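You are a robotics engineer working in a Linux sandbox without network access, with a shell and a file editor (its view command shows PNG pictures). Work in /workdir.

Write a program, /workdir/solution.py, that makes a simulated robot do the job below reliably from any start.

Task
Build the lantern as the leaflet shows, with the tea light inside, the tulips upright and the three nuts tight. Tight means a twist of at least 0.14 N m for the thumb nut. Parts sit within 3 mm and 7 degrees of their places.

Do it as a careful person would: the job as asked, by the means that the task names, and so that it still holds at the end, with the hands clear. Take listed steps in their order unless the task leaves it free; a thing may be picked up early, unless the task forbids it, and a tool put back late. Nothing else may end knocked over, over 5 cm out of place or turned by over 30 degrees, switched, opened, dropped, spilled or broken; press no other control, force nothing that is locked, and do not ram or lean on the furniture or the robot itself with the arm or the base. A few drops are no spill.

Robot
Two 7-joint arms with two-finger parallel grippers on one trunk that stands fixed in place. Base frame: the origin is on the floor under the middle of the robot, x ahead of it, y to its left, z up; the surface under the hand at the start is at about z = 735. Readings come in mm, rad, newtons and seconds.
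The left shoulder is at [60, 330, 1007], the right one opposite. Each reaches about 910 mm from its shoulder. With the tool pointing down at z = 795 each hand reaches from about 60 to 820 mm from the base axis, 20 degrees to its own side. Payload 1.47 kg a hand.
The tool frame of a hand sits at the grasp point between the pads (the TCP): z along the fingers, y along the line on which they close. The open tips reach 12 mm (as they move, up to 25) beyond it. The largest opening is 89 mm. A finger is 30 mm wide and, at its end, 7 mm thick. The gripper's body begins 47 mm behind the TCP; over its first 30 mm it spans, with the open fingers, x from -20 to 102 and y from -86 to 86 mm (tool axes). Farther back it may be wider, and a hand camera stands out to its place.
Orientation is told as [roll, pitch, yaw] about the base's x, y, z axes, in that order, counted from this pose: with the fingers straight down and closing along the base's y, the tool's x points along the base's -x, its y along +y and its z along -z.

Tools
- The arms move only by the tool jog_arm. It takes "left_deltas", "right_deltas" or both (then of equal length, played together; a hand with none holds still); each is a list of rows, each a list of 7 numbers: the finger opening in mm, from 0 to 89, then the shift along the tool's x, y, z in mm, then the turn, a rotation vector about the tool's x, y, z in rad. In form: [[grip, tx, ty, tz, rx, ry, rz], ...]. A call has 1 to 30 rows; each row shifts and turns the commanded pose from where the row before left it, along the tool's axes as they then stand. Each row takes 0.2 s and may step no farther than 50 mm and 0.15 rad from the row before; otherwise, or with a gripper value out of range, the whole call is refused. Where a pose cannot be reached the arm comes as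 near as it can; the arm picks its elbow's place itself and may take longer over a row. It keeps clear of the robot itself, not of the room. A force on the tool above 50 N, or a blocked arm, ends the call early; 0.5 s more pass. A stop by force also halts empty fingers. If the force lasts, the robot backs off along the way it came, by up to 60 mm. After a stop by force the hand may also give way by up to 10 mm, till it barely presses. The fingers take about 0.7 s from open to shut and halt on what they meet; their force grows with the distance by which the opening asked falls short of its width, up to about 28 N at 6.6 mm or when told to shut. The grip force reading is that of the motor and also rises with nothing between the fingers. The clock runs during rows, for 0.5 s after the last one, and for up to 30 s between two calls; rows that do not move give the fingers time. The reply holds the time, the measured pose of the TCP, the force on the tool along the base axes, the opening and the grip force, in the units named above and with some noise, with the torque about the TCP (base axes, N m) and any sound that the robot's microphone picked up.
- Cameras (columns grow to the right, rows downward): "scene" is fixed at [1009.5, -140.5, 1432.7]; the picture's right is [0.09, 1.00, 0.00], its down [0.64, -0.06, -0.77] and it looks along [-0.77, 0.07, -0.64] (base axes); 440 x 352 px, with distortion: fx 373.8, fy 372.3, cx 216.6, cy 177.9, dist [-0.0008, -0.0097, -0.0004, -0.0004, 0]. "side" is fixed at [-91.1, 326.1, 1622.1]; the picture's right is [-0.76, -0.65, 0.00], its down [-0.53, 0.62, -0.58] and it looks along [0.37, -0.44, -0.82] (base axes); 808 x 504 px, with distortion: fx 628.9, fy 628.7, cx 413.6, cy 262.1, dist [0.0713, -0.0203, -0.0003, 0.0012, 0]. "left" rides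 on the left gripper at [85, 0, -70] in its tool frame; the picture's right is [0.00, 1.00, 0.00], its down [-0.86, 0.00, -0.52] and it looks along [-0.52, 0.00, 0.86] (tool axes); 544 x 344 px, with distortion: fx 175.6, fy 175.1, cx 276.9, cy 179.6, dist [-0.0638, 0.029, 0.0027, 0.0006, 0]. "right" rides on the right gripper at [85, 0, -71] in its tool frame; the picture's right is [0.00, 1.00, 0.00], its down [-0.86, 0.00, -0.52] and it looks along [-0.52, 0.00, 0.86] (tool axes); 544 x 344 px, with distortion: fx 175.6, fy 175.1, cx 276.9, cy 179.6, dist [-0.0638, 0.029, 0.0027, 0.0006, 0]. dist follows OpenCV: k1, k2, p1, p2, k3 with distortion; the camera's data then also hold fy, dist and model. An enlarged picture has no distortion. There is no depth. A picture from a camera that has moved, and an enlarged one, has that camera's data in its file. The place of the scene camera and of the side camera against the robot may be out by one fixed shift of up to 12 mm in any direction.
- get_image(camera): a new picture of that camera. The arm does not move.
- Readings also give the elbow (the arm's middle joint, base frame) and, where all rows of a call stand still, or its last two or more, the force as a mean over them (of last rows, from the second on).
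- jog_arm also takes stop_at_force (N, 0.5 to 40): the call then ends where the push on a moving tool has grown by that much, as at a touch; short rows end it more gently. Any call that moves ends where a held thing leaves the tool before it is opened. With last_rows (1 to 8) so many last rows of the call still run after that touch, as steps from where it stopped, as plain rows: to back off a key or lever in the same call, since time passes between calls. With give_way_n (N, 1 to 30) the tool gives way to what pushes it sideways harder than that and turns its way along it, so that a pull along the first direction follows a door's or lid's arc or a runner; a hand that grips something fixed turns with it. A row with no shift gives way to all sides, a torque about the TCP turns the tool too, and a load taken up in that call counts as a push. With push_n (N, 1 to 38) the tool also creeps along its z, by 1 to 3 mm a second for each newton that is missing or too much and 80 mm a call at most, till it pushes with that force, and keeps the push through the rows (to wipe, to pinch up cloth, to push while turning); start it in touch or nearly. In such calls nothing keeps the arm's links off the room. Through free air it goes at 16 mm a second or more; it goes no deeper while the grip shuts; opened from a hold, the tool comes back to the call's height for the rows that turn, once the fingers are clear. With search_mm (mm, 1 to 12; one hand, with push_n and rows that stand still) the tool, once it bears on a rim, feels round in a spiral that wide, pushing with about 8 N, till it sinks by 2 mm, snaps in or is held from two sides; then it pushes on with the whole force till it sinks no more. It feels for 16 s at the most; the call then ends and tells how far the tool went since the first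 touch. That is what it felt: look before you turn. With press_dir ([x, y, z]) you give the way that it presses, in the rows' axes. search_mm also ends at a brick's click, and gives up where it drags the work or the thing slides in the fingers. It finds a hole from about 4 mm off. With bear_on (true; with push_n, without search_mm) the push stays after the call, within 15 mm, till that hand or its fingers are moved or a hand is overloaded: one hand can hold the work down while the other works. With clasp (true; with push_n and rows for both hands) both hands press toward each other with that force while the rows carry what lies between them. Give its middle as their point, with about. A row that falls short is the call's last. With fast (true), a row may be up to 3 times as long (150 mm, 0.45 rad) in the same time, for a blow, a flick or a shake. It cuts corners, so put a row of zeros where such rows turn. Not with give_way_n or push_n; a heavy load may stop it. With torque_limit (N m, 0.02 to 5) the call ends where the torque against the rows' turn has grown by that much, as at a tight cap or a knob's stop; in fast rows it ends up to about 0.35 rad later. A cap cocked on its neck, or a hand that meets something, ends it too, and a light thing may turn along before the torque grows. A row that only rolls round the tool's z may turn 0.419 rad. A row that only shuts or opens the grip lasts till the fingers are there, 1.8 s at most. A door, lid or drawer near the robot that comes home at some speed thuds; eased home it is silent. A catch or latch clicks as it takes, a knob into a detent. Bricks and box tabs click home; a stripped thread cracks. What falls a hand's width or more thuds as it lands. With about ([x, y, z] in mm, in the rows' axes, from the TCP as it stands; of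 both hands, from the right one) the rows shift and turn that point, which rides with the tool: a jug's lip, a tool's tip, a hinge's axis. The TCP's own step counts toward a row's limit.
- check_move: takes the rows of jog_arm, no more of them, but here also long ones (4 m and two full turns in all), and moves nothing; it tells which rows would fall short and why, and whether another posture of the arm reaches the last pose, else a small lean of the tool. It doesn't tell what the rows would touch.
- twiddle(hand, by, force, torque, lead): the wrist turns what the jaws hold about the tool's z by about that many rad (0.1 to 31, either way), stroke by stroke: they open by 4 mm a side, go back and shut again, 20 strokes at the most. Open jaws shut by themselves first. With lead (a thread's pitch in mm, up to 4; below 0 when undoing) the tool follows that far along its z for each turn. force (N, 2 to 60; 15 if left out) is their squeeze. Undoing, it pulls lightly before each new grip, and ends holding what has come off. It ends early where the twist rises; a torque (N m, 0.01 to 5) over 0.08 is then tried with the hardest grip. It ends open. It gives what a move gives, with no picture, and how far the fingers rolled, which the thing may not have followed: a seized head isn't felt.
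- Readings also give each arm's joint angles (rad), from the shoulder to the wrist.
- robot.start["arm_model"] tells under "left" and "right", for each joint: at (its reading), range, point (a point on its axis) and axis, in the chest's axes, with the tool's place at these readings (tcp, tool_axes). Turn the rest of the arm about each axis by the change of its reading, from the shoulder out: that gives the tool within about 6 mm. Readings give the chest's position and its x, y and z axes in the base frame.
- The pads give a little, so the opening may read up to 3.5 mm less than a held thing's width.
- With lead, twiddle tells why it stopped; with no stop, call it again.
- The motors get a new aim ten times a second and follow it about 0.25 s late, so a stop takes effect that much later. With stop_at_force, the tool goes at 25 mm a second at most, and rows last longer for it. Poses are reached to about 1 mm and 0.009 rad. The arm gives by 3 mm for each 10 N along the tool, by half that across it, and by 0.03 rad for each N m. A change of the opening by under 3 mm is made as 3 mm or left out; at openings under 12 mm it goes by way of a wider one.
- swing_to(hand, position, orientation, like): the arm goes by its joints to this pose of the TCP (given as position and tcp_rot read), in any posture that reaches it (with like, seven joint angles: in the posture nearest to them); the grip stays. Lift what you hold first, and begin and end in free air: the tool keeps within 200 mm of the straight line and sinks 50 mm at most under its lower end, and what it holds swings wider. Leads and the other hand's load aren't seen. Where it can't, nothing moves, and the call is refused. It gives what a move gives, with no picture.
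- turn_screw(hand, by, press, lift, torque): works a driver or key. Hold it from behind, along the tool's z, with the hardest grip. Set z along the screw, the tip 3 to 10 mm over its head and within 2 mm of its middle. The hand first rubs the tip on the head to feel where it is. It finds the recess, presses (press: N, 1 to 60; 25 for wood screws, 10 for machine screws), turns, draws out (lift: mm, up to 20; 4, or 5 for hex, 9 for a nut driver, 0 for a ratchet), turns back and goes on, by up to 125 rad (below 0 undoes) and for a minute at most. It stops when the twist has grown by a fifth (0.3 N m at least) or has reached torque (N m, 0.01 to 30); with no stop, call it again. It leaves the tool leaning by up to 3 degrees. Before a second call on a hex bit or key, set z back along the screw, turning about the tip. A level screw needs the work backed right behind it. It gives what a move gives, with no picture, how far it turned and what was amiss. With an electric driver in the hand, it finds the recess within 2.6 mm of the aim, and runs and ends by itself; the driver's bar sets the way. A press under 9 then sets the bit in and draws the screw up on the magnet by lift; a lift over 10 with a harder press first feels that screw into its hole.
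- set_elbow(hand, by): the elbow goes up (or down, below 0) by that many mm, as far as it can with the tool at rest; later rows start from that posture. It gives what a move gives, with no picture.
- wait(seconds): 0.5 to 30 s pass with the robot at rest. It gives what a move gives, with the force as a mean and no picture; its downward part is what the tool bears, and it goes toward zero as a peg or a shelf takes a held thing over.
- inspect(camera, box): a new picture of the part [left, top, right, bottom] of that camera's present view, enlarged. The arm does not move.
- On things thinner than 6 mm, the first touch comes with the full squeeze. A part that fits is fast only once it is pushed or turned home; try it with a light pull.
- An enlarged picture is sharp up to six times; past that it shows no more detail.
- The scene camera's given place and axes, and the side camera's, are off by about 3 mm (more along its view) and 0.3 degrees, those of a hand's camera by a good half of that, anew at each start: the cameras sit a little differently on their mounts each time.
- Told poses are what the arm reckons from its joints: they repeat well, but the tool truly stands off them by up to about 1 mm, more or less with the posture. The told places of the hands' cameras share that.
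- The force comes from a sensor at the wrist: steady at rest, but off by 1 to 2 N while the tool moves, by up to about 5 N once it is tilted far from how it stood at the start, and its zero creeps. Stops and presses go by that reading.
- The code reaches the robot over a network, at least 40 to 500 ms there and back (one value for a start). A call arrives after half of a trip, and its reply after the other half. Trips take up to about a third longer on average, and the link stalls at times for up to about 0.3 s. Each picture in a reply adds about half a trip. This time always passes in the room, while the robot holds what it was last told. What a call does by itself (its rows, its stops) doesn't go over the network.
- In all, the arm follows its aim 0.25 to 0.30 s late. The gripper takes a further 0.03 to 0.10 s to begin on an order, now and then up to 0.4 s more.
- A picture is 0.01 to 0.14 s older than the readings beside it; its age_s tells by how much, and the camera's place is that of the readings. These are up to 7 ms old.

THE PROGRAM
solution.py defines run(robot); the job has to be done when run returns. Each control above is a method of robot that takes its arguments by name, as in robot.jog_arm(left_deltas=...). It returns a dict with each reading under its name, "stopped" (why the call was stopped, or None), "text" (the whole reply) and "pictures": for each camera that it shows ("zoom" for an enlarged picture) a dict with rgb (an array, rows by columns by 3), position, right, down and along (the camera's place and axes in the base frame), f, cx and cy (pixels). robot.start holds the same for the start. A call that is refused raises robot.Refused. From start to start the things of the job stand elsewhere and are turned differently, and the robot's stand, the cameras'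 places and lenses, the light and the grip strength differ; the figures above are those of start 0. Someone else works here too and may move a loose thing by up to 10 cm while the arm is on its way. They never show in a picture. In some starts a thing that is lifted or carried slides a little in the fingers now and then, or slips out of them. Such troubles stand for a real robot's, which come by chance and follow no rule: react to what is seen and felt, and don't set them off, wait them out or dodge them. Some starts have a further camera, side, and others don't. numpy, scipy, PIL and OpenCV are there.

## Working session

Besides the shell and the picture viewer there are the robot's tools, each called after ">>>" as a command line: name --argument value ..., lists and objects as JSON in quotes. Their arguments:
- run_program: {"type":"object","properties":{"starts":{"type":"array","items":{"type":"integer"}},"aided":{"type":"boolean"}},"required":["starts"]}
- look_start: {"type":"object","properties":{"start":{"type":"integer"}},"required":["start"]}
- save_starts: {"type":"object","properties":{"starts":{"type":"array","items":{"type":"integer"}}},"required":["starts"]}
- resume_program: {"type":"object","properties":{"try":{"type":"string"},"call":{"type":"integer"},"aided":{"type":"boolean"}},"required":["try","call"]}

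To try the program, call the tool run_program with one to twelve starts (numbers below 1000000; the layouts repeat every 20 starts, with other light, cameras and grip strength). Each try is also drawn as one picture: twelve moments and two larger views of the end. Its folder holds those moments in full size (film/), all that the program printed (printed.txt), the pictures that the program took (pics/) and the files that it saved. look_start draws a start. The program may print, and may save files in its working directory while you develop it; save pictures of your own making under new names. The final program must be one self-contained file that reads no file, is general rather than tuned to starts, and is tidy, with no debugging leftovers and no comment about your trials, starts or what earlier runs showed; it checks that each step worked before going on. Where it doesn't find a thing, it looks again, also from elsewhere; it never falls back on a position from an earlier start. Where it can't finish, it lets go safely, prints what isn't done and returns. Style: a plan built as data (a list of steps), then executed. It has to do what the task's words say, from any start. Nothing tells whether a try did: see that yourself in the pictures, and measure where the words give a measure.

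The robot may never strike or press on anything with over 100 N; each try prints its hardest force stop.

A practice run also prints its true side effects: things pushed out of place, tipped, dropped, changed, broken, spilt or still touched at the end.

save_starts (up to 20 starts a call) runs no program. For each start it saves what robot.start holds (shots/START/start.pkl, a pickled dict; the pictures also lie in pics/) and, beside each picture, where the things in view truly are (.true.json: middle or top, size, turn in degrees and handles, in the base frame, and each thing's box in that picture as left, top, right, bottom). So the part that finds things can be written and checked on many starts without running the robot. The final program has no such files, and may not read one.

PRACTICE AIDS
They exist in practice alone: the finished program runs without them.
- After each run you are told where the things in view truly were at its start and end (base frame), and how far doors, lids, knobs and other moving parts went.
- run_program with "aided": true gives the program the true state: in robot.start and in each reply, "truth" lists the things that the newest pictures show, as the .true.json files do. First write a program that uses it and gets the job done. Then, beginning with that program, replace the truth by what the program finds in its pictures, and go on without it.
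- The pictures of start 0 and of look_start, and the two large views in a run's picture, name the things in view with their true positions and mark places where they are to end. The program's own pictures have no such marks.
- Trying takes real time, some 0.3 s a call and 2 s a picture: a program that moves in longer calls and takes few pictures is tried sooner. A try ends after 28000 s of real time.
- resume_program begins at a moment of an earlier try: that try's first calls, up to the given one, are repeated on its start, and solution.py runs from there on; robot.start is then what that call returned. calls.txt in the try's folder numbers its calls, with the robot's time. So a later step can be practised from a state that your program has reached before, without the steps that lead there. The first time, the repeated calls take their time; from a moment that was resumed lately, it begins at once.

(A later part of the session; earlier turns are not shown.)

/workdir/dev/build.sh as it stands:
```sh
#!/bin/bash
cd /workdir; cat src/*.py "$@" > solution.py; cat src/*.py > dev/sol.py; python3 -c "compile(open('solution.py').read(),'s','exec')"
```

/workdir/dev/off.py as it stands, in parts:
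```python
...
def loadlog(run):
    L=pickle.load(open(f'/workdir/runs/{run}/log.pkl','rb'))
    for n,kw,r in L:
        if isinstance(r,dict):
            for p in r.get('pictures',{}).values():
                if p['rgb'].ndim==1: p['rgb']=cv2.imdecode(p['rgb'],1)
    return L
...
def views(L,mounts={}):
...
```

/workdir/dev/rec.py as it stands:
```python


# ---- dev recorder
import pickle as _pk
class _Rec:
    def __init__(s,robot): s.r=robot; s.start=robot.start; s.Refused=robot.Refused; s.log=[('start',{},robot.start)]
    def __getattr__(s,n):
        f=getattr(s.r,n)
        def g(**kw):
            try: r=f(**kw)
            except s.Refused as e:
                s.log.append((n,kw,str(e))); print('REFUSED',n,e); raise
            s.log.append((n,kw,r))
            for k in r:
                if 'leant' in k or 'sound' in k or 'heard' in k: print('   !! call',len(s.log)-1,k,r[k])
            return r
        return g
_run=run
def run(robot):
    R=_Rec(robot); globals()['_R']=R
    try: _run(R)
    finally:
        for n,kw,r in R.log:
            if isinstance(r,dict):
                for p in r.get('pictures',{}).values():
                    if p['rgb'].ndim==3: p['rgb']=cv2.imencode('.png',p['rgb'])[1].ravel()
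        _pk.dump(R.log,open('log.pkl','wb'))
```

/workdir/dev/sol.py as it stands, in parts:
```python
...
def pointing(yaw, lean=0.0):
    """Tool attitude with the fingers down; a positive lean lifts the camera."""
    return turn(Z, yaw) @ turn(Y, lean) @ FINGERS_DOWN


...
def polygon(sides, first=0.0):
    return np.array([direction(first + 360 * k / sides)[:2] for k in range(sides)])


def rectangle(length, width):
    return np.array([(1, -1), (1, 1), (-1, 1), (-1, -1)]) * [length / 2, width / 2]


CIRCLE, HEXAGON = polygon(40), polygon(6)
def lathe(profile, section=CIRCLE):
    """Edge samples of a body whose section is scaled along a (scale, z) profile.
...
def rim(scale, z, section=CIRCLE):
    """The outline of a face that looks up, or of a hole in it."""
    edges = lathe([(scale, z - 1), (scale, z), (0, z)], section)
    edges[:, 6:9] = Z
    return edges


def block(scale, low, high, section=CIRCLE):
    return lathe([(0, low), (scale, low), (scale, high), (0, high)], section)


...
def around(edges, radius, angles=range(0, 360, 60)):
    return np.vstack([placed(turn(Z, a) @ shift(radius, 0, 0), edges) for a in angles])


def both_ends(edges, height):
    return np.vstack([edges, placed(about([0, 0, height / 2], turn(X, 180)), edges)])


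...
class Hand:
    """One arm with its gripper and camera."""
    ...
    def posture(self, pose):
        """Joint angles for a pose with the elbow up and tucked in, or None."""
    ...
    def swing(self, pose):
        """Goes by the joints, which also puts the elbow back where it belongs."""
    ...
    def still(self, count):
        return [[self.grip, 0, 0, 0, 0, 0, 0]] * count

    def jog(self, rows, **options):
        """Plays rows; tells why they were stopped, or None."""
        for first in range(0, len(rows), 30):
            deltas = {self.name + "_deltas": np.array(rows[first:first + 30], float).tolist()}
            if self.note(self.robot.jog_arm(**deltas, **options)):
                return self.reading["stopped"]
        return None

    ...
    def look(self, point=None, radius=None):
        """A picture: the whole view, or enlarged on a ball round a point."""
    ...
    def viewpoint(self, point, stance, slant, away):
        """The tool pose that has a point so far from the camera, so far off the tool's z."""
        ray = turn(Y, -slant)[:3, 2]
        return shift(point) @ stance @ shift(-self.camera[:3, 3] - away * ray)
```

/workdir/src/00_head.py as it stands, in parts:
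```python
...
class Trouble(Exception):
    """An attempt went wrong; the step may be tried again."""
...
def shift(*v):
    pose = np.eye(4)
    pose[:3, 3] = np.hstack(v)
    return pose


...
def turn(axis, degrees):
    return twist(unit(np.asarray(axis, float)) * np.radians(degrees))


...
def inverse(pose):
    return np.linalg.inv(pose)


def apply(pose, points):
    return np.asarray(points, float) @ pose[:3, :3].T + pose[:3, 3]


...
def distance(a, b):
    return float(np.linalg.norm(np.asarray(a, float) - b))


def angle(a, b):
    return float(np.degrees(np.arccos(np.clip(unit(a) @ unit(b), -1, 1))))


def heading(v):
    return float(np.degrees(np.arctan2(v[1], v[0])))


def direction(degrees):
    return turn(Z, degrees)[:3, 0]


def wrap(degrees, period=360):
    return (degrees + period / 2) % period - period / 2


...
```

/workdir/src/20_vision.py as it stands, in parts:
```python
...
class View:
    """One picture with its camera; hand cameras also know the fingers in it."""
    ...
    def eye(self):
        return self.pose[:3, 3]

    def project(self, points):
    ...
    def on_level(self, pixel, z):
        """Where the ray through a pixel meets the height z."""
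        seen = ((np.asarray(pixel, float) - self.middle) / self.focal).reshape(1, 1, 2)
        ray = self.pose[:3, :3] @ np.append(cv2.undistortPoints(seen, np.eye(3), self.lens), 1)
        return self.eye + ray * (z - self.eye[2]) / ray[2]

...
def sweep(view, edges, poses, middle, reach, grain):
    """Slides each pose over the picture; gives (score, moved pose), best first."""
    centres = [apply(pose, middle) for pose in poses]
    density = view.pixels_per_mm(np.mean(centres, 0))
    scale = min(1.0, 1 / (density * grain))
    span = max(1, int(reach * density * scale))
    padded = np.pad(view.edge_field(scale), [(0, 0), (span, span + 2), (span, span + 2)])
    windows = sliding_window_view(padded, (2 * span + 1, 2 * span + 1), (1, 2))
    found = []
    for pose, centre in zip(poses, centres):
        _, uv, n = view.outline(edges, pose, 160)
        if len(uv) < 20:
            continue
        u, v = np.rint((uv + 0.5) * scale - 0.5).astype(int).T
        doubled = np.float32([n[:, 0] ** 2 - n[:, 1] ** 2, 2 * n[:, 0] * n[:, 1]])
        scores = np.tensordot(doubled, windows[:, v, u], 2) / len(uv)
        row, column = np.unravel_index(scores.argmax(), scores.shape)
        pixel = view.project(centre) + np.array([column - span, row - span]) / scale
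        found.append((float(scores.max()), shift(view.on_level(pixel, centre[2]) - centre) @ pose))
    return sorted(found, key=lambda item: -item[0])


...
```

View /tmp/m.png

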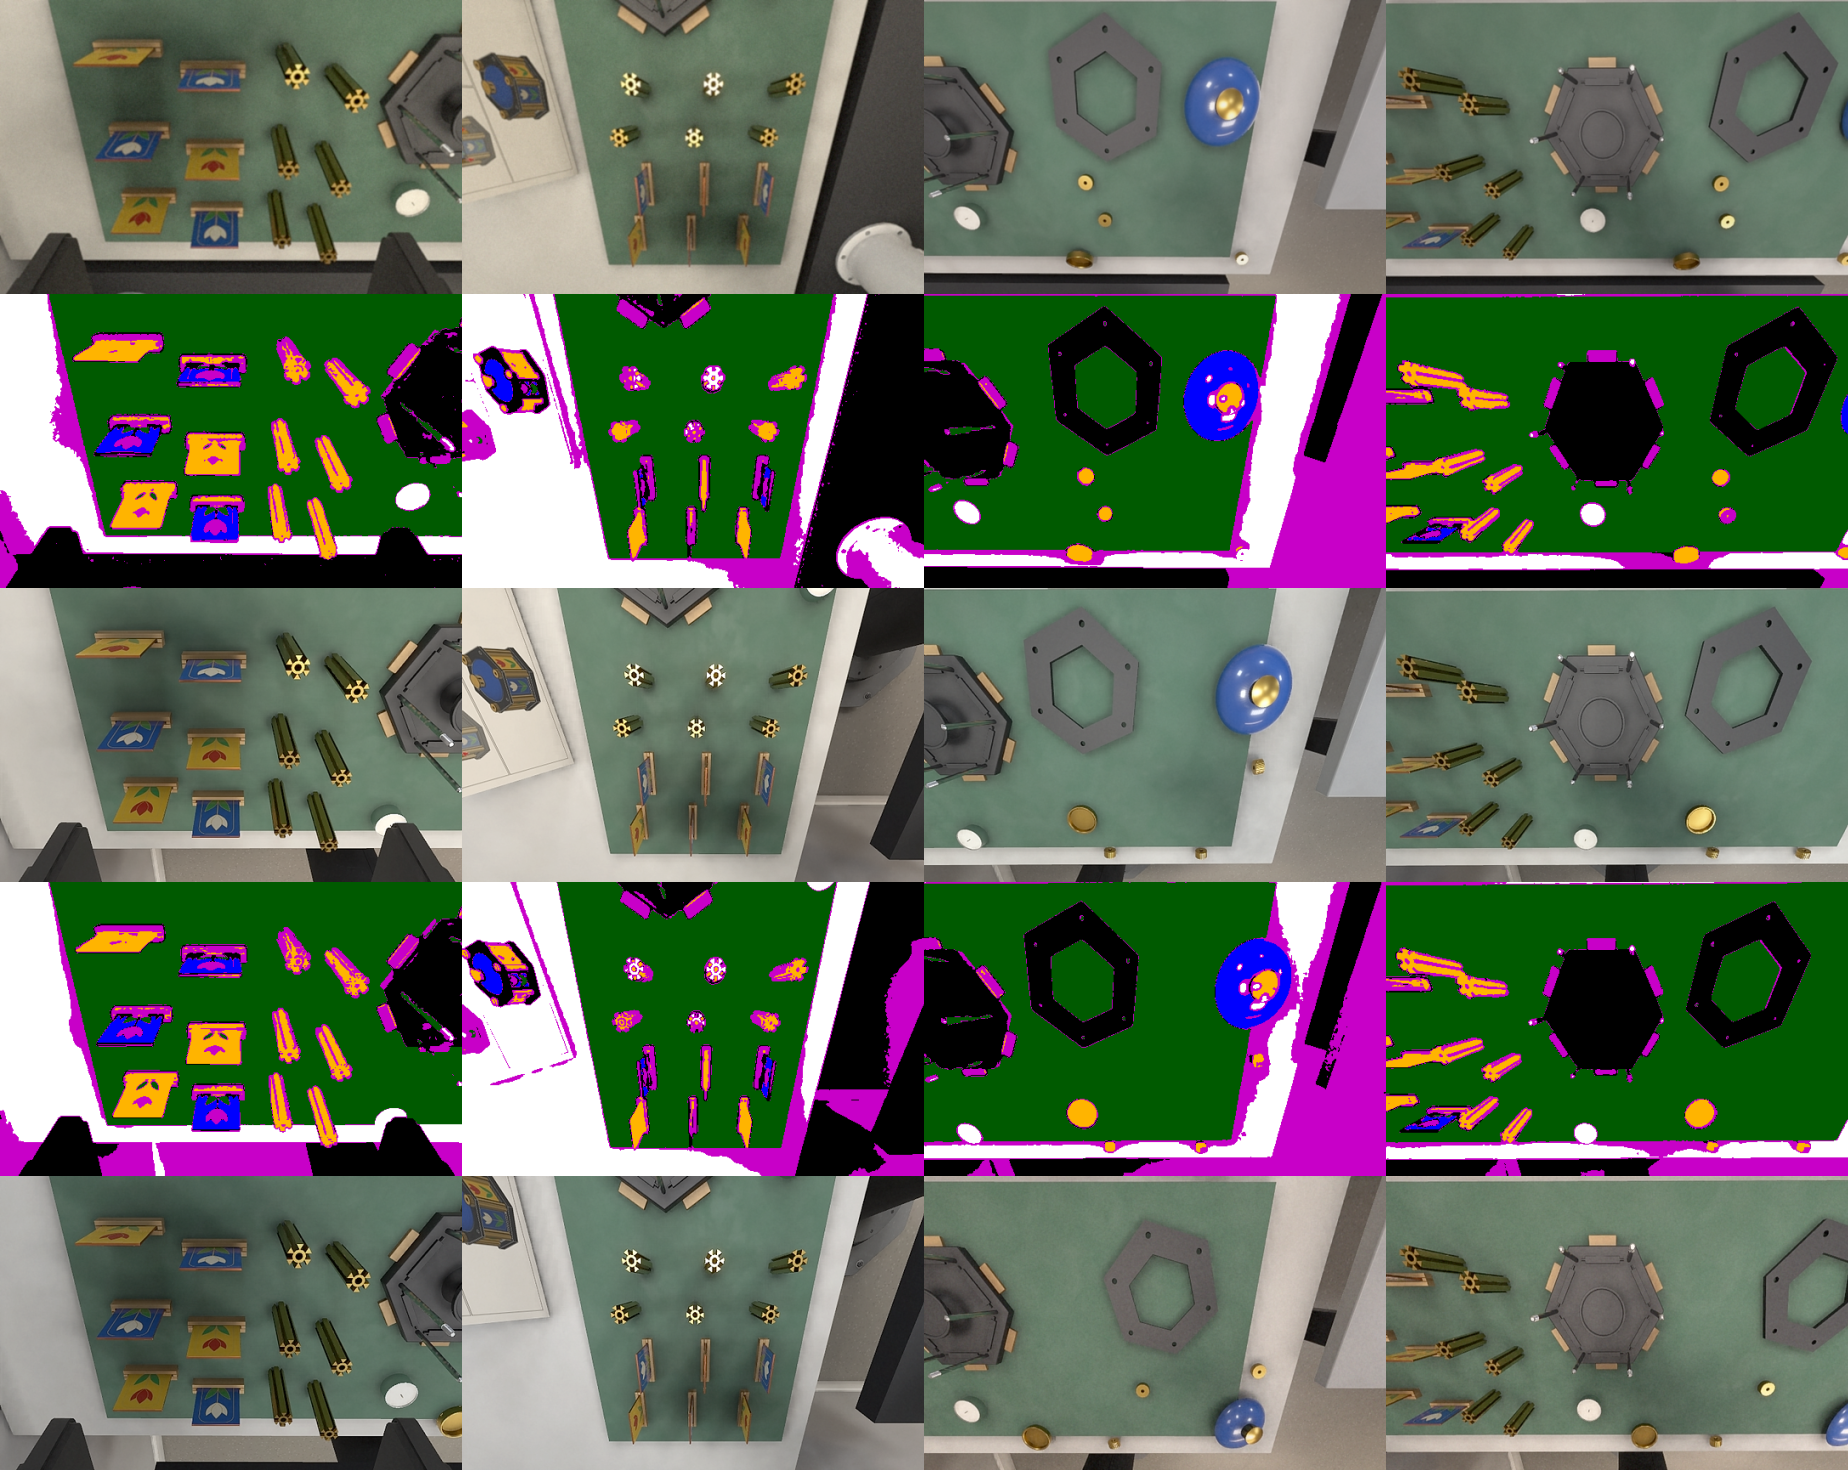

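```bash
cd /workdir && cat > src/15_kinds.py <<'E'
# --------------------------------------------------------------- the parts

@dataclass(frozen=True, eq=False)
class Kind:
    """A sort of part: how it looks, how it may lie and where the fingers take it."""

    name: str
    colour: str
    edges: np.ndarray
    attitudes: list
    period: float        # the turn that leaves it looking the same; 0 if it is round
    width: float         # between the pads
    hold: tuple          # the point between the pads
    overlap: float       # how far the finger tips reach past that point
    reversible: bool = False

    @cached_property
    def height(self):
        return float(self.edges[:, 2].max())

    @cached_property
    def middle(self):
        return Z * self.height / 2

    @cached_property
    def size(self):
        return float(np.linalg.norm(self.edges[:, :3] - self.middle, axis=1).max())

    @cached_property
    def points(self):
        return self.edges[::1 + len(self.edges) // 150, :3]


@dataclass(eq=False)
class Part:
    kind: Kind
    pose: np.ndarray

    @property
    def middle(self):
        return apply(self.pose, self.kind.middle)

    @property
    def points(self):
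        return apply(self.pose, self.kind.points)


def turned(period, step):
    return [turn(Z, yaw) for yaw in range(0, period, step)]


def tilted(tilts, period=360, step=30):
    return [yaw @ turn(X, tilt) for tilt in tilts for yaw in turned(period, step)]


def rod_tip(flat, chamfer):
    return lathe([(2.5, -9), (2.5, -8), (2.5, -chamfer), (flat, 0), (0, 0)], polygon(24))


def rod_top(index):
    """In the lantern's frame, the even rods are the long, threaded ones."""
    return ROD_CIRCLE * direction(60 * index) + Z * (SHORT_ROD if index % 2 else LONG_ROD)


ROD_CIRCLE, SHORT_ROD, LONG_ROD = 62.0, 105.8, 120.0
PLATE, LEDGE, PEDESTAL, POST_TOP, RING_TOP = 16.0, 19.5, 51.0, 100.0, 108.0
TIPS = rod_tip(1.5, 1.5), rod_tip(1.0, 1.8)
BASE = np.vstack([block(78.4, 3, PLATE, HEXAGON), block(27.6, 48, 54),
                  around(block(2.5, PLATE, LONG_ROD, polygon(16)), ROD_CIRCLE, (0, 120, 240)),
                  around(block(2.5, PLATE, SHORT_ROD, polygon(16)), ROD_CIRCLE, (60, 180, 300))])

UPRIGHT = [np.eye(4)]
POST_END = np.vstack([around(rim(2.95, 84, polygon(3, 180)), 7.97),
                      rim(5.22, 84, polygon(12)), rim(3.02, 84, polygon(12))])
POST_SIDES = lathe([(9.78, -1), (9.78, 0), (9.78, 84), (9.78, 85)], polygon(12, 15))

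POST = Kind("post", "brass", np.vstack([POST_SIDES, both_ends(POST_END, 84)]),
            turned(60, 10) + tilted([90], 180, 10), 60, 18.9, (0, 0, 70), 14, True)
BLUE_PANEL = Kind("blue panel", "blue", block(1, 0, 79, rectangle(51, 2)),
                  turned(180, 10) + tilted([90], 180, 10), 180, 2, (0, 0, 68), 11)
YELLOW_PANEL = replace(BLUE_PANEL, name="yellow panel", colour="brass")
CUP = Kind("cup", "brass",
           lathe([(0, 0), (21.8, 0), (22.9, 1.1), (22.9, 12), (21.1, 12), (20.1, 10.5), (20.1, 0)]),
           UPRIGHT + tilted([15, 30]), 0, 45.8, (0, 0, 8), 4)
TEA_LIGHT = Kind("tea light", "white", block(19.1, 0, 16), UPRIGHT + tilted([25]), 0, 38, (0, 0, 14), 3)
RING = Kind("ring", "dark",
            np.vstack([lathe([(43.2, 0), (75.3, 0), (75.3, 8), (43.2, 8), (43.2, 0), (75.3, 0)], HEXAGON),
                       both_ends(around(rim(3.25, 8), ROD_CIRCLE), 8)]),
            turned(60, 3), 60, 27.8, (0, 51.3, 5), 3.5, True)
NUT = Kind("nut", "brass", np.vstack([block(10.1, 0, 12), both_ends(rim(2.7, 12), 12)]),
           UPRIGHT + tilted([20, 40, 60]) + tilted([90], 180), 0, 20, (0, 0, 7), 4, True)
ROOF = Kind("roof", "blue", np.vstack([rim(47, 5), rim(15, 51)]), UPRIGHT + tilted([8, 16]), 0, 30,
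            (0, 0, 47), 10)


E
sed -i 's/^from dataclasses import .*/from dataclasses import dataclass, replace\nfrom functools import cached_property\nfrom itertools import product/' src/00_head.py
cat > src/25_bench.py <<'E'
def patches(view):
    """The outlines of the picture's coloured patches; the board's green tells the light."""
    def shades(rgb):
        return cv2.split(cv2.cvtColor(np.float32(rgb / 255), cv2.COLOR_RGB2HSV))

    smooth = cv2.GaussianBlur(view.rgb, (0, 0), 0.8)
    hue, depth, light = shades(smooth)
    green = (abs(hue - 135) < 50) & (depth > 0.12) & (light > 0.1)
    if green.mean() > 0.01:
        hue, depth, light = shades(smooth * BOARD_GREEN / np.median(smooth[green], 0))
    masks = {"green": (abs(hue - 135) < 35) & (depth > 0.12) & (light > 0.15),
             "brass": ((abs(hue - 66) < 29) & (depth > 0.3)) | ((abs(hue - 30) < 15) & (depth > 0.6)),
             "blue": (abs(hue - 222) < 28) & (depth > 0.35) & (light > 0.12),
             "white": (depth < 0.2) & (light > 0.55),
             "dark": ((abs(hue - 135) > 50) | (depth < 0.08)) & (depth < 0.35) & (light < 0.45)}
    outlines = {}
    for colour, mask in masks.items():
        mask = cv2.medianBlur(np.uint8(mask), 5)
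        contours, _ = cv2.findContours(mask, cv2.RETR_LIST, cv2.CHAIN_APPROX_SIMPLE)
        outlines[colour] = [hull(c) for c in contours if cv2.contourArea(c, oriented=True) < -25]
    return outlines


def hull(points):
    return cv2.convexHull(np.float32(points).reshape(-1, 2))[:, 0]


def likeness(a, b):
    """The share that two convex outlines have in common."""
    common = max(cv2.intersectConvexConvex(a, b)[0], 0.0)
    return common / max(cv2.contourArea(a) + cv2.contourArea(b) - common, 1.0)


# --------------------------------------------------------------- the bench

class Bench:
    """What is known of the board and of the things on and beside it."""

    def __init__(self):
        self.top = TABLE + BOARD_THICKNESS
        self.board, self.half = None, None
        self.lantern = None
        self.loose, self.fitted, self.holders = [], [], []

    def find_board(self, views):
        """Fits a rectangle round the green in the views, with its x across and away."""
        corners = []
        for view in views:
            green = patches(view)["green"]
            largest = max(map(cv2.contourArea, green), default=0)
            corners += [view.on_level(pixel, self.top)[:2] for outline in green
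                        if cv2.contourArea(outline) > 0.08 * largest for pixel in outline]
        if not corners:
            raise Trouble("the board is not to be seen")
        centre, sides, yaw = cv2.minAreaRect(np.float32(corners))
        self.board = shift(centre, self.top) @ turn(Z, wrap(yaw + 90 * (sides[0] > sides[1]), 180))
        self.half = np.sort(sides) / 2

    def overhang(self, points):
        """How far the points lie outside the board; below 0 on it."""
        return (abs(apply(inverse(self.board), points)[..., :2]) - self.half).max(-1)

    def ground(self, points, margin=0.0):
        return self.top - BOARD_THICKNESS * (self.overhang(points) > margin)

    def rested(self, kind, stance, view, pixel):
        """The pose of a part that lies in this stance with its middle seen at a pixel."""
        stance = stance @ shift(-kind.middle)
        points = apply(stance, kind.edges[:, :3])
        spot = view.on_level(pixel, self.top - points[:, 2].min())
        height = (self.ground(spot + points, -4.0) - points[:, 2]).max()
        return shift(view.on_level(pixel, height)) @ stance

    def recognise(self, view, outline, kinds):
        """The part that best explains a coloured patch, or None."""
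        moments = cv2.moments(outline)
        pixel = np.array([moments["m10"], moments["m01"]]) / moments["m00"]
        best, part = 0.0, None
        for kind in kinds:
            def fit(pose):
                return likeness(outline, hull(view.project(apply(pose, kind.points))))

            poses = [self.rested(kind, stance, view, pixel) for stance in kind.attitudes]
            poses = [pose for pose in poses if fit(pose) > 0.25]
            for score, pose in sweep(view, kind.edges, poses, kind.middle, 5 + kind.size / 4, 1.0):
                if score * fit(pose) > max(best, LEAST_LIKENESS):
                    best, part = score * fit(pose), Part(kind, pose)
        if part: part.merit = best  #DEV
        return part

    def take_stock(self, view):
        """Adds the loose parts that a picture shows to those already known."""
        for colour, outlines in patches(view).items():
            kinds = [kind for kind in KINDS if kind.colour == colour]
            for outline in outlines:
                if self.overhang(view.on_level(outline.mean(0), self.top)) > TABLE_MARGIN:
                    continue
                part = self.recognise(view, outline, kinds)
                if part and not self.accounts_for(part):
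                    self.loose.append(part)

    def accounts_for(self, part):
        if part.kind is RING and distance(part.middle, self.lantern[:3, 3]) < 40:
            return True
        return any(other.kind is part.kind and distance(other.middle, part.middle) < 6 + part.kind.size / 2
                   for other in self.loose + self.fitted)


E
cat >> src/15_kinds.py <<'E'
KINDS = [CUP, TEA_LIGHT, POST, BLUE_PANEL, YELLOW_PANEL, RING, NUT, ROOF]

TABLE, BOARD_THICKNESS, TABLE_MARGIN = 735.0, 12.0, 150.0
BOARD_GREEN = np.array([72.0, 92.0, 76.0])
LEAST_LIKENESS = 0.1


E
python3 - <<'E'
s=open('/workdir/src/20_vision.py').read()
s=s.replace('''best first."""
    centres''','''best first."""
    if not poses:
        return []
    centres''')
open('/workdir/src/20_vision.py','w').write(s)
E
dev/build.sh; cat > /tmp/a.py <<'E'
from off import *
NM={'candle cup':'cup','tea light':'tea light','corner post':'post','blue tulip panel':'blue panel','yellow tulip panel':'yellow panel','top ring':'ring','lantern roof':'roof'}
for s in(0,4,17,10):
    L=loadlog(f'011_start{s}');V=views(L);vs=[V[k] for k in sorted(V)][2:];tr=L[0][2]['truth']
    P=sorted([t['centre'] for t in tr if t['name']=='corner post']);B=np.array([P[0][0]+140,P[0][1]-130,747])
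    b=Bench();b.find_board([View(L[0][2]['pictures']['scene'])]);print(s,b.board[:3,3]-B,b.half,end=' ');b.find_board([vs[0],vs[3]]);print(b.board[:3,3]-B,b.half,heading(b.board[:3,0]));b.lantern=shift(B)
    for i in (0,1,3,4):
        b.loose=[];t=time.time();b.take_stock(vs[i]);o=[];bad=[]
        for p in b.loose:
            d=min([distance(p.middle,t_['centre']) for t_ in tr if NM[t_['name']]==p.kind.name],default=99)
            if d<15: o.append(f"{p.kind.name[:3]}{p.merit:.2f}/{d:.0f}")
            else: bad.append(f"{p.kind.name[:3]}{p.merit:.2f}{np.int32(p.middle-B)[:2]}t{angle(p.pose[:3,2],Z):.0f}")
        print(' ',i,f'{time.time()-t:.1f}s',*o,'|',*bad)
E
dev/py /tmp/a.py
```

```text
0 [-24.68  -1.08   0.  ] [157.86 398.78] [-35.32   2.03   0.  ] [160.14 399.63] -0.004478454589843749
  0 1.8s pos0.46/2 yel0.50/1 pos0.50/2 yel0.43/2 pos0.44/1 pos0.45/1 pos0.47/1 yel0.57/1 pos0.39/2 blu0.44/2 blu0.37/2 tea0.40/4 | nut0.11[-31 327]t60 tea0.17[-209  -36]t25 tea0.15[-205   75]t25
  1 1.5s yel0.38/2 yel0.44/3 pos0.36/2 pos0.40/1 pos0.36/2 | nut0.27[-48 265]t90 nut0.16[-39 191]t40 nut0.29[ 34 125]t90 nut0.16[ 49 127]t90 nut0.27[191 110]t90 blu0.11[194 138]t0
  3 0.8s cup0.41/5 roo0.79/5 tea0.41/3 rin0.49/2 | nut0.63[-121 -187]t0 nut0.66[ -65 -165]t20 nut0.24[  33 -353]t40
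  4 1.5s cup0.41/5 pos0.43/1 pos0.46/1 pos0.48/1 pos0.16/4 blu0.10/4 tea0.54/2 rin0.50/2 | nut0.39[-199 -420]t0 nut0.26[-115  330]t90 nut0.59[-122 -186]t0 nut0.62[ -65 -164]t20 pos0.20[-43 221]t90
4 [-31.96  -0.39   0.  ] [160.28 400.  ] [-34.64   0.29   0.  ] [161.69 399.81] 0.35178920626640314
  0 1.8s pos0.48/1 yel0.51/1 pos0.52/1 yel0.45/2 pos0.48/1 pos0.47/1 pos0.49/1 yel0.58/2 pos0.46/1 blu0.43/1 blu0.42/1 blu0.22/2 | tea0.27[-223  -58]t25
  1 1.3s yel0.46/3 yel0.45/3 pos0.44/3 pos0.41/2 pos0.44/3 | nut0.11[-35 190]t90 nut0.13[-56 137]t0 nut0.25[ 33 126]t90 nut0.41[209 114]t90 blu0.12[214 133]t0
  3 0.8s cup0.58/7 roo0.77/6 rin0.55/3 | nut0.36[-207 -347]t90 nut0.34[-205 -185]t90 nut0.24[ -57 -418]t20 nut0.19[  35 -399]t20
  4 1.3s pos0.41/3 cup0.53/8 pos0.47/2 pos0.51/2 pos0.17/5 blu0.12/6 rin0.57/4 | nut0.28[-206 -347]t90 nut0.35[-205 -185]t90 nut0.32[-119  335]t90 pos0.20[-42 224]t90
17 [-41.54  -9.7    0.  ] [159.05 395.5 ] [-37.28   0.44   0.  ] [159.78 400.6 ] 0.30436840653419495
  0 1.9s cup0.35/3 pos0.46/4 yel0.53/2 pos0.50/2 yel0.44/2 pos0.53/2 pos0.46/2 pos0.45/2 yel0.53/1 pos0.42/2 blu0.44/2 blu0.42/1 blu0.26/1 tea0.37/7 | nut0.15[-129  235]t60 tea0.10[-224  -61]t25 rin0.11[-276  483]t0
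  1 1.3s yel0.47/2 yel0.49/5 pos0.22/1 pos0.39/1 pos0.37/0 pos0.41/1 | nut0.25[-49 268]t90 nut0.10[-50 136]t90 nut0.24[ 35 124]t90 nut0.26[212  60]t90
  3 0.9s cup0.54/3 roo0.41/5 tea0.37/4 rin0.46/1 | nut0.25[-212 -194]t40 nut0.26[-188 -438]t60 nut0.67[-109 -249]t20 nut0.64[ -81 -426]t0
  4 1.4s cup0.52/2 pos0.41/2 pos0.47/3 pos0.45/3 pos0.15/8 blu0.23/7 tea0.53/3 rin0.45/0 | nut0.28[-211 -194]t90 nut0.33[-124  334]t90 nut0.63[-108 -248]t0 yel0.19[-41 208]t0 blu0.19[-180 -396]t90
10 [-41.82  -6.24   0.  ] [158.83 402.37] [-32.28  -0.13   0.  ] [159.5  400.04] -0.02751922607421875
  0 1.8s pos0.45/5 yel0.53/5 pos0.50/4 yel0.43/6 pos0.47/4 pos0.46/4 pos0.46/4 yel0.55/3 pos0.43/3 blu0.39/5 tea0.22/4 | blu0.43[-179  252]t90 tea0.12[-215  -58]t25 tea0.13[-186   73]t25 rin0.14[-245   15]t0
  1 1.3s yel0.48/2 yel0.45/4 pos0.37/3 pos0.34/0 pos0.42/4 | nut0.27[-46 269]t90 nut0.12[-34 193]t40 nut0.46[207 175]t90 nut0.32[ 31 127]t90
  3 0.9s cup0.57/6 roo0.49/3 rin0.51/3 | nut0.52[-184 -226]t0 nut0.23[-125 -446]t60 nut0.65[ -88 -324]t20 nut0.68[  83 -304]t20
  4 1.2s cup0.51/3 pos0.46/1 pos0.47/1 pos0.46/1 pos0.17/5 blu0.11/6 rin0.57/3 | nut0.24[-114  328]t90 nut0.69[ -88 -327]t0 yel0.21[-41 212]t0
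```

```bash
cd /workdir && cat > dev/t4.py <<'E'
def run(robot):
    L,R=Hand(robot,'left'),Hand(robot,'right')
    b=Bench();b.find_board([View(robot.start['pictures']['scene'])]);C=b.board[:3,3];b.lantern=shift(C+[35,0,0])
    def go(h,p,yaw,lean,sl,d,rad,sw=True):
        V=h.viewpoint(p,pointing(yaw,lean),sl,d)
        if h.posture(V) is None: print('no reach',h.name,p,yaw);return
        try: (h.swing if sw else h.move)(V)
        except Trouble as e: print(h.name,p,yaw,e);return
        h.jog(h.still(2));return h.look(p,rad)
    L.swing(shift(400,C[1]+380,1130)@pointing(90))
    b.take_stock(go(R,C+[-30,-220,0],180,0,8,400,195))
    out=[]
    for p in b.loose:
        ks=[]
        for yaw,sl in ((270,0),(270,28),(200,20)):
            if go(R,p.middle,yaw,0,sl,230/np.cos(np.radians(sl)),p.kind.size+15): ks.append(len(robot.log)-1)
        out.append((p.kind.name,p.pose,ks))
    _pk.dump(out,open('out.pkl','wb'))
    print({k:v for k,v in robot.check_move(right_deltas=[[50,0,-300,0,0,0,0],[50,0,900,0,0,0,0]]).items()})
E
dev/build.sh dev/t4.py dev/rec.py
```

```text
(no output)
```

>>> run_program --starts '[0,4,17]' --aided true

```text
start 0: the program ran to its end; ended at 110 s after 88 calls; force stops 0; side effects: none; picture: runs/012_start0/film.png
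truly, at the start (base frame, mm): candle cup middle [221.0, -188.0, 752.0], turned -177.0 degrees; tea light middle [303.0, -31.0, 757.0], turned -139.0 degrees; corner post middle [280.0, 78.0, 789.0], turned -90.0 degrees; corner post middle [300.0, 128.0, 789.0], turned -90.0 degrees; corner post middle [365.0, 78.0, 789.0], turned -90.0 degrees; corner post middle [385.0, 128.0, 789.0], turned -90.0 degrees; corner post middle [450.0, 78.0, 789.0], turned -90.0 degrees; corner post middle [470.0, 128.0, 789.0], turned -90.0 degrees; blue tulip panel middle [286.0, 198.0, 786.0], turned -90.0 degrees; yellow tulip panel middle [306.0, 278.0, 786.0], turned -90.0 degrees; blue tulip panel middle [391.0, 278.0, 786.0], turned -90.0 degrees; yellow tulip panel middle [371.0, 198.0, 786.0], turned -90.0 degrees; blue tulip panel middle [456.0, 198.0, 786.0], turned -90.0 degrees; yellow tulip panel middle [476.0, 278.0, 786.0], turned -90.0 degrees; top ring middle [459.0, -259.0, 751.0], turned -5.0 degrees; lantern roof middle [450.0, -404.0, 772.0], turned -103.0 degrees
truly, at the end (base frame, mm): candle cup middle [221.0, -188.0, 752.0], turned -177.0 degrees; tea light middle [303.0, -31.0, 757.0], turned -139.0 degrees; corner post middle [280.0, 78.0, 789.0], turned -90.0 degrees; corner post middle [300.0, 128.0, 789.0], turned -90.0 degrees; corner post middle [365.0, 78.0, 789.0], turned -90.0 degrees; corner post middle [385.0, 128.0, 789.0], turned -90.0 degrees; corner post middle [450.0, 78.0, 789.0], turned -90.0 degrees; corner post middle [470.0, 128.0, 789.0], turned -90.0 degrees; blue tulip panel middle [286.0, 198.0, 786.0], turned -90.0 degrees; yellow tulip panel middle [306.0, 278.0, 786.0], turned -90.0 degrees; blue tulip panel middle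 [391.0, 278.0, 786.0], turned -90.0 degrees; yellow tulip panel middle [371.0, 198.0, 786.0], turned -90.0 degrees; blue tulip panel middle [456.0, 198.0, 786.0], turned -90.0 degrees; yellow tulip panel middle [476.0, 278.0, 786.0], turned -90.0 degrees; top ring middle [459.0, -259.0, 751.0], turned -5.0 degrees; lantern roof middle [450.0, -404.0, 772.0], turned -103.0 degrees
w 2: the arm is stretched; short by 85.0 mm and 0.0 rad; no clear posture reaches the last pose from here; it does with the tool turned by [-0.227, -0.471, 0.0] rad about the base axes)', 'truth': [{'name': 'candle cup', 'centre': [221.0, -188.0, 752.0], 'size': [46.0, 46.0, 12.0], 'yaw': -177.0, 'tilt': 32, 'foot_top_z': [734.0, 770.0]}, {'name': 'tea light', 'centre': [303.0, -31.0, 757.0], 'size': [38.0, 38.0, 20.0], 'yaw': -139.0, 'tilt': 0, 'foot_top_z': [747.0, 767.0]}, {'name': 'corner post', 'centre': [280.0, 78.0, 789.0], 'size': [19.0, 19.0, 84.0], 'yaw': -90.0, 'tilt': 0, 'foot_top_z': [747.0, 831.0]}, {'name': 'corner post', 'centre': [300.0, 128.0, 789.0], 'size': [19.0, 19.0, 84.0], 'yaw': -90.0, 'tilt': 0, 'foot_top_z': [747.0, 831.0]}, {'name': 'corner post', 'centre': [365.0, 78.0, 789.0], 'size': [19.0, 19.0, 84.0], 'yaw': -90.0, 'tilt': 0, 'foot_top_z': [747.0, 831.0]}, {'name': 'corner post', 'centre': [385.0, 128.0, 789.0], 'size': [19.0, 19.0, 84.0], 'yaw': -90.0, 'tilt': 0, 'foot_top_z': [747.0, 831.0]}, {'name': 'corner post', 'centre': [450.0, 78.0, 789.0], 'size': [19.0, 19.0, 84.0], 'yaw': -90.0, 'tilt': 0, 'foot_top_z': [747.0, 831.0]}, {'name': 'corner post', 'centre': [470.0, 128.0, 789.0], 'size': [19.0, 19.0, 84.0], 'yaw': -90.0, 'tilt': 0, 'foot_top_z': [747.0, 831.0]}, {'name': 'blue tulip panel', 'centre': [286.0, 198.0, 786.0], 'size': [51.0, 2.0, 79.0], 'yaw':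 -90.0, 'tilt': 2, 'foot_top_z': [747.0, 826.0]}, {'name': 'yellow tulip panel', 'centre': [306.0, 278.0, 786.0], 'size': [51.0, 2.0, 79.0], 'yaw': -90.0, 'tilt': 2, 'foot_top_z': [747.0, 826.0]}, {'name': 'blue tulip panel', 'centre': [391.0, 278.0, 786.0], 'size': [51.0, 2.0, 79.0], 'yaw': -90.0, 'tilt': 2, 'foot_top_z': [747.0, 826.0]}, {'name': 'yellow tulip panel', 'centre': [371.0, 198.0, 786.0], 'size': [51.0, 2.0, 79.0], 'yaw': -90.0, 'tilt': 2, 'foot_top_z': [747.0, 826.0]}, {'name': 'blue tulip panel', 'centre': [456.0, 198.0, 786.0], 'size': [51.0, 2.0, 79.0], 'yaw': -90.0, 'tilt': 2, 'foot_top_z': [747.0, 826.0]}, {'name': 'yellow tulip panel', 'centre': [476.0, 278.0, 786.0], 'size': [51.0, 2.0, 79.0], 'yaw': -90.0, 'tilt': 2, 'foot_top_z': [747.0, 826.0]}, {'name': 'top ring', 'centre': [459.0, -259.0, 751.0], 'size': [148.0, 131.0, 8.0], 'yaw': -5.0, 'tilt': 0, 'foot_top_z': [747.0, 755.0]}, {'name': 'lantern roof', 'centre': [450.0, -404.0, 772.0], 'size': [94.0, 94.0, 51.0], 'yaw': -103.0, 'tilt': 0, 'foot_top_z': [747.0, 798.0]}], 'pictures': {}}

start 4: the program ran to its end; ended at 95 s after 79 calls; force stops 0; side effects: none; picture: runs/012_start4/film.png
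truly, at the start (base frame, mm): candle cup middle [430.0, -102.0, 753.0], turned -90.0 degrees; tea light middle [401.0, 83.0, 757.0], turned -94.0 degrees; corner post middle [430.0, 178.0, 789.0], turned -90.0 degrees; corner post middle [450.0, 228.0, 789.0], turned -90.0 degrees; corner post middle [515.0, 178.0, 789.0], turned -90.0 degrees; corner post middle [535.0, 228.0, 789.0], turned -90.0 degrees; corner post middle [600.0, 178.0, 789.0], turned -90.0 degrees; corner post middle [620.0, 228.0, 789.0], turned -90.0 degrees; blue tulip panel middle [436.0, 298.0, 786.0], turned -90.0 degrees; yellow tulip panel middle [456.0, 378.0, 786.0], turned -90.0 degrees; blue tulip panel middle [541.0, 378.0, 786.0], turned -90.0 degrees; yellow tulip panel middle [521.0, 298.0, 786.0], turned -90.0 degrees; blue tulip panel middle [606.0, 298.0, 786.0], turned -90.0 degrees; yellow tulip panel middle [626.0, 378.0, 786.0], turned -90.0 degrees; top ring middle [604.0, -130.0, 751.0], turned 172.0 degrees; lantern roof middle [600.0, -343.0, 772.0], turned -38.0 degrees
truly, at the end (base frame, mm): candle cup middle [430.0, -102.0, 753.0], turned -90.0 degrees; tea light middle [401.0, 83.0, 757.0], turned -94.0 degrees; corner post middle [430.0, 178.0, 789.0], turned -90.0 degrees; corner post middle [450.0, 228.0, 789.0], turned -90.0 degrees; corner post middle [515.0, 178.0, 789.0], turned -90.0 degrees; corner post middle [535.0, 228.0, 789.0], turned -90.0 degrees; corner post middle [600.0, 178.0, 789.0], turned -90.0 degrees; corner post middle [620.0, 228.0, 789.0], turned -90.0 degrees; blue tulip panel middle [436.0, 298.0, 786.0], turned -90.0 degrees; yellow tulip panel middle [456.0, 378.0, 786.0], turned -90.0 degrees; blue tulip panel middle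 [541.0, 378.0, 786.0], turned -90.0 degrees; yellow tulip panel middle [521.0, 298.0, 786.0], turned -90.0 degrees; blue tulip panel middle [606.0, 298.0, 786.0], turned -90.0 degrees; yellow tulip panel middle [626.0, 378.0, 786.0], turned -90.0 degrees; top ring middle [604.0, -130.0, 751.0], turned 172.0 degrees; lantern roof middle [600.0, -343.0, 772.0], turned -38.0 degrees
re reaches the last pose from here)', 'right hand would fall short': 'row 2 (row 2: the arm is stretched; short by 196.0 mm and 0.0 rad; no clear posture reaches the last pose from here)', 'truth': [{'name': 'candle cup', 'centre': [430.0, -102.0, 753.0], 'size': [46.0, 46.0, 12.0], 'yaw': -90.0, 'tilt': 0, 'foot_top_z': [747.0, 759.0]}, {'name': 'tea light', 'centre': [401.0, 83.0, 757.0], 'size': [38.0, 38.0, 20.0], 'yaw': -94.0, 'tilt': 0, 'foot_top_z': [747.0, 767.0]}, {'name': 'corner post', 'centre': [430.0, 178.0, 789.0], 'size': [19.0, 19.0, 84.0], 'yaw': -90.0, 'tilt': 0, 'foot_top_z': [747.0, 831.0]}, {'name': 'corner post', 'centre': [450.0, 228.0, 789.0], 'size': [19.0, 19.0, 84.0], 'yaw': -90.0, 'tilt': 0, 'foot_top_z': [747.0, 831.0]}, {'name': 'corner post', 'centre': [515.0, 178.0, 789.0], 'size': [19.0, 19.0, 84.0], 'yaw': -90.0, 'tilt': 0, 'foot_top_z': [747.0, 831.0]}, {'name': 'corner post', 'centre': [535.0, 228.0, 789.0], 'size': [19.0, 19.0, 84.0], 'yaw': -90.0, 'tilt': 0, 'foot_top_z': [747.0, 831.0]}, {'name': 'corner post', 'centre': [600.0, 178.0, 789.0], 'size': [19.0, 19.0, 84.0], 'yaw': -90.0, 'tilt': 0, 'foot_top_z': [747.0, 831.0]}, {'name': 'corner post', 'centre': [620.0, 228.0, 789.0], 'size': [19.0, 19.0, 84.0], 'yaw': -90.0, 'tilt': 0, 'foot_top_z': [747.0, 831.0]}, {'name': 'blue tulip panel', 'centre': [436.0, 298.0, 786.0], 'size': [51.0, 2.0, 79.0], 'yaw':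 -90.0, 'tilt': 2, 'foot_top_z': [747.0, 826.0]}, {'name': 'yellow tulip panel', 'centre': [456.0, 378.0, 786.0], 'size': [51.0, 2.0, 79.0], 'yaw': -90.0, 'tilt': 2, 'foot_top_z': [747.0, 826.0]}, {'name': 'blue tulip panel', 'centre': [541.0, 378.0, 786.0], 'size': [51.0, 2.0, 79.0], 'yaw': -90.0, 'tilt': 2, 'foot_top_z': [747.0, 826.0]}, {'name': 'yellow tulip panel', 'centre': [521.0, 298.0, 786.0], 'size': [51.0, 2.0, 79.0], 'yaw': -90.0, 'tilt': 2, 'foot_top_z': [747.0, 826.0]}, {'name': 'blue tulip panel', 'centre': [606.0, 298.0, 786.0], 'size': [51.0, 2.0, 79.0], 'yaw': -90.0, 'tilt': 2, 'foot_top_z': [747.0, 826.0]}, {'name': 'yellow tulip panel', 'centre': [626.0, 378.0, 786.0], 'size': [51.0, 2.0, 79.0], 'yaw': -90.0, 'tilt': 2, 'foot_top_z': [747.0, 826.0]}, {'name': 'top ring', 'centre': [604.0, -130.0, 751.0], 'size': [148.0, 131.0, 8.0], 'yaw': 172.0, 'tilt': 0, 'foot_top_z': [747.0, 755.0]}, {'name': 'lantern roof', 'centre': [600.0, -343.0, 772.0], 'size': [94.0, 94.0, 51.0], 'yaw': -38.0, 'tilt': 0, 'foot_top_z': [747.0, 798.0]}], 'pictures': {}}

start 17: the program ran to its end; ended at 124 s after 97 calls; force stops 0; side effects: none; picture: runs/012_start17/film.png
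truly, at the start (base frame, mm): candle cup middle [326.0, 36.0, 753.0], turned -8.0 degrees; tea light middle [381.0, 127.0, 757.0], turned -109.0 degrees; corner post middle [380.0, 228.0, 789.0], turned -90.0 degrees; corner post middle [400.0, 278.0, 789.0], turned -90.0 degrees; corner post middle [465.0, 228.0, 789.0], turned -90.0 degrees; corner post middle [485.0, 278.0, 789.0], turned -90.0 degrees; corner post middle [550.0, 228.0, 789.0], turned -90.0 degrees; corner post middle [570.0, 278.0, 789.0], turned -90.0 degrees; blue tulip panel middle [386.0, 348.0, 786.0], turned -90.0 degrees; yellow tulip panel middle [406.0, 428.0, 786.0], turned -90.0 degrees; blue tulip panel middle [491.0, 428.0, 786.0], turned -90.0 degrees; yellow tulip panel middle [471.0, 348.0, 786.0], turned -90.0 degrees; blue tulip panel middle [556.0, 348.0, 786.0], turned -90.0 degrees; yellow tulip panel middle [576.0, 428.0, 786.0], turned -90.0 degrees; top ring middle [539.0, -179.0, 751.0], turned -44.0 degrees; lantern roof middle [351.0, -317.0, 769.0], turned -77.0 degrees
truly, at the end (base frame, mm): candle cup middle [326.0, 36.0, 753.0], turned -8.0 degrees; tea light middle [381.0, 127.0, 757.0], turned -109.0 degrees; corner post middle [380.0, 228.0, 789.0], turned -90.0 degrees; corner post middle [400.0, 278.0, 789.0], turned -90.0 degrees; corner post middle [465.0, 228.0, 789.0], turned -90.0 degrees; corner post middle [485.0, 278.0, 789.0], turned -90.0 degrees; corner post middle [550.0, 228.0, 789.0], turned -90.0 degrees; corner post middle [570.0, 278.0, 789.0], turned -90.0 degrees; blue tulip panel middle [386.0, 348.0, 786.0], turned -90.0 degrees; yellow tulip panel middle [406.0, 428.0, 786.0], turned -90.0 degrees; blue tulip panel middle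 [491.0, 428.0, 786.0], turned -90.0 degrees; yellow tulip panel middle [471.0, 348.0, 786.0], turned -90.0 degrees; blue tulip panel middle [556.0, 348.0, 786.0], turned -90.0 degrees; yellow tulip panel middle [576.0, 428.0, 786.0], turned -90.0 degrees; top ring middle [539.0, -179.0, 751.0], turned -44.0 degrees; lantern roof middle [351.0, -317.0, 769.0], turned -77.0 degrees
re reaches the last pose from here)', 'right hand would fall short': 'row 2 (row 2: the arm is stretched; short by 121.0 mm and 0.0 rad; no clear posture reaches the last pose from here)', 'truth': [{'name': 'candle cup', 'centre': [326.0, 36.0, 753.0], 'size': [46.0, 46.0, 12.0], 'yaw': -8.0, 'tilt': 0, 'foot_top_z': [747.0, 759.0]}, {'name': 'tea light', 'centre': [381.0, 127.0, 757.0], 'size': [38.0, 38.0, 20.0], 'yaw': -109.0, 'tilt': 0, 'foot_top_z': [747.0, 767.0]}, {'name': 'corner post', 'centre': [380.0, 228.0, 789.0], 'size': [19.0, 19.0, 84.0], 'yaw': -90.0, 'tilt': 0, 'foot_top_z': [747.0, 831.0]}, {'name': 'corner post', 'centre': [400.0, 278.0, 789.0], 'size': [19.0, 19.0, 84.0], 'yaw': -90.0, 'tilt': 0, 'foot_top_z': [747.0, 831.0]}, {'name': 'corner post', 'centre': [465.0, 228.0, 789.0], 'size': [19.0, 19.0, 84.0], 'yaw': -90.0, 'tilt': 0, 'foot_top_z': [747.0, 831.0]}, {'name': 'corner post', 'centre': [485.0, 278.0, 789.0], 'size': [19.0, 19.0, 84.0], 'yaw': -90.0, 'tilt': 0, 'foot_top_z': [747.0, 831.0]}, {'name': 'corner post', 'centre': [550.0, 228.0, 789.0], 'size': [19.0, 19.0, 84.0], 'yaw': -90.0, 'tilt': 0, 'foot_top_z': [747.0, 831.0]}, {'name': 'corner post', 'centre': [570.0, 278.0, 789.0], 'size': [19.0, 19.0, 84.0], 'yaw': -90.0, 'tilt': 0, 'foot_top_z': [747.0, 831.0]}, {'name': 'blue tulip panel', 'centre': [386.0, 348.0, 786.0], 'size': [51.0, 2.0, 79.0], 'yaw':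 -90.0, 'tilt': 2, 'foot_top_z': [747.0, 826.0]}, {'name': 'yellow tulip panel', 'centre': [406.0, 428.0, 786.0], 'size': [51.0, 2.0, 79.0], 'yaw': -90.0, 'tilt': 2, 'foot_top_z': [747.0, 826.0]}, {'name': 'blue tulip panel', 'centre': [491.0, 428.0, 786.0], 'size': [51.0, 2.0, 79.0], 'yaw': -90.0, 'tilt': 2, 'foot_top_z': [747.0, 826.0]}, {'name': 'yellow tulip panel', 'centre': [471.0, 348.0, 786.0], 'size': [51.0, 2.0, 79.0], 'yaw': -90.0, 'tilt': 2, 'foot_top_z': [747.0, 826.0]}, {'name': 'blue tulip panel', 'centre': [556.0, 348.0, 786.0], 'size': [51.0, 2.0, 79.0], 'yaw': -90.0, 'tilt': 2, 'foot_top_z': [747.0, 826.0]}, {'name': 'yellow tulip panel', 'centre': [576.0, 428.0, 786.0], 'size': [51.0, 2.0, 79.0], 'yaw': -90.0, 'tilt': 2, 'foot_top_z': [747.0, 826.0]}, {'name': 'top ring', 'centre': [539.0, -179.0, 751.0], 'size': [148.0, 131.0, 8.0], 'yaw': -44.0, 'tilt': 0, 'foot_top_z': [747.0, 755.0]}, {'name': 'lantern roof', 'centre': [351.0, -317.0, 769.0], 'size': [94.0, 94.0, 51.0], 'yaw': -77.0, 'tilt': 16, 'foot_top_z': [729.0, 809.0]}], 'pictures': {}}
```

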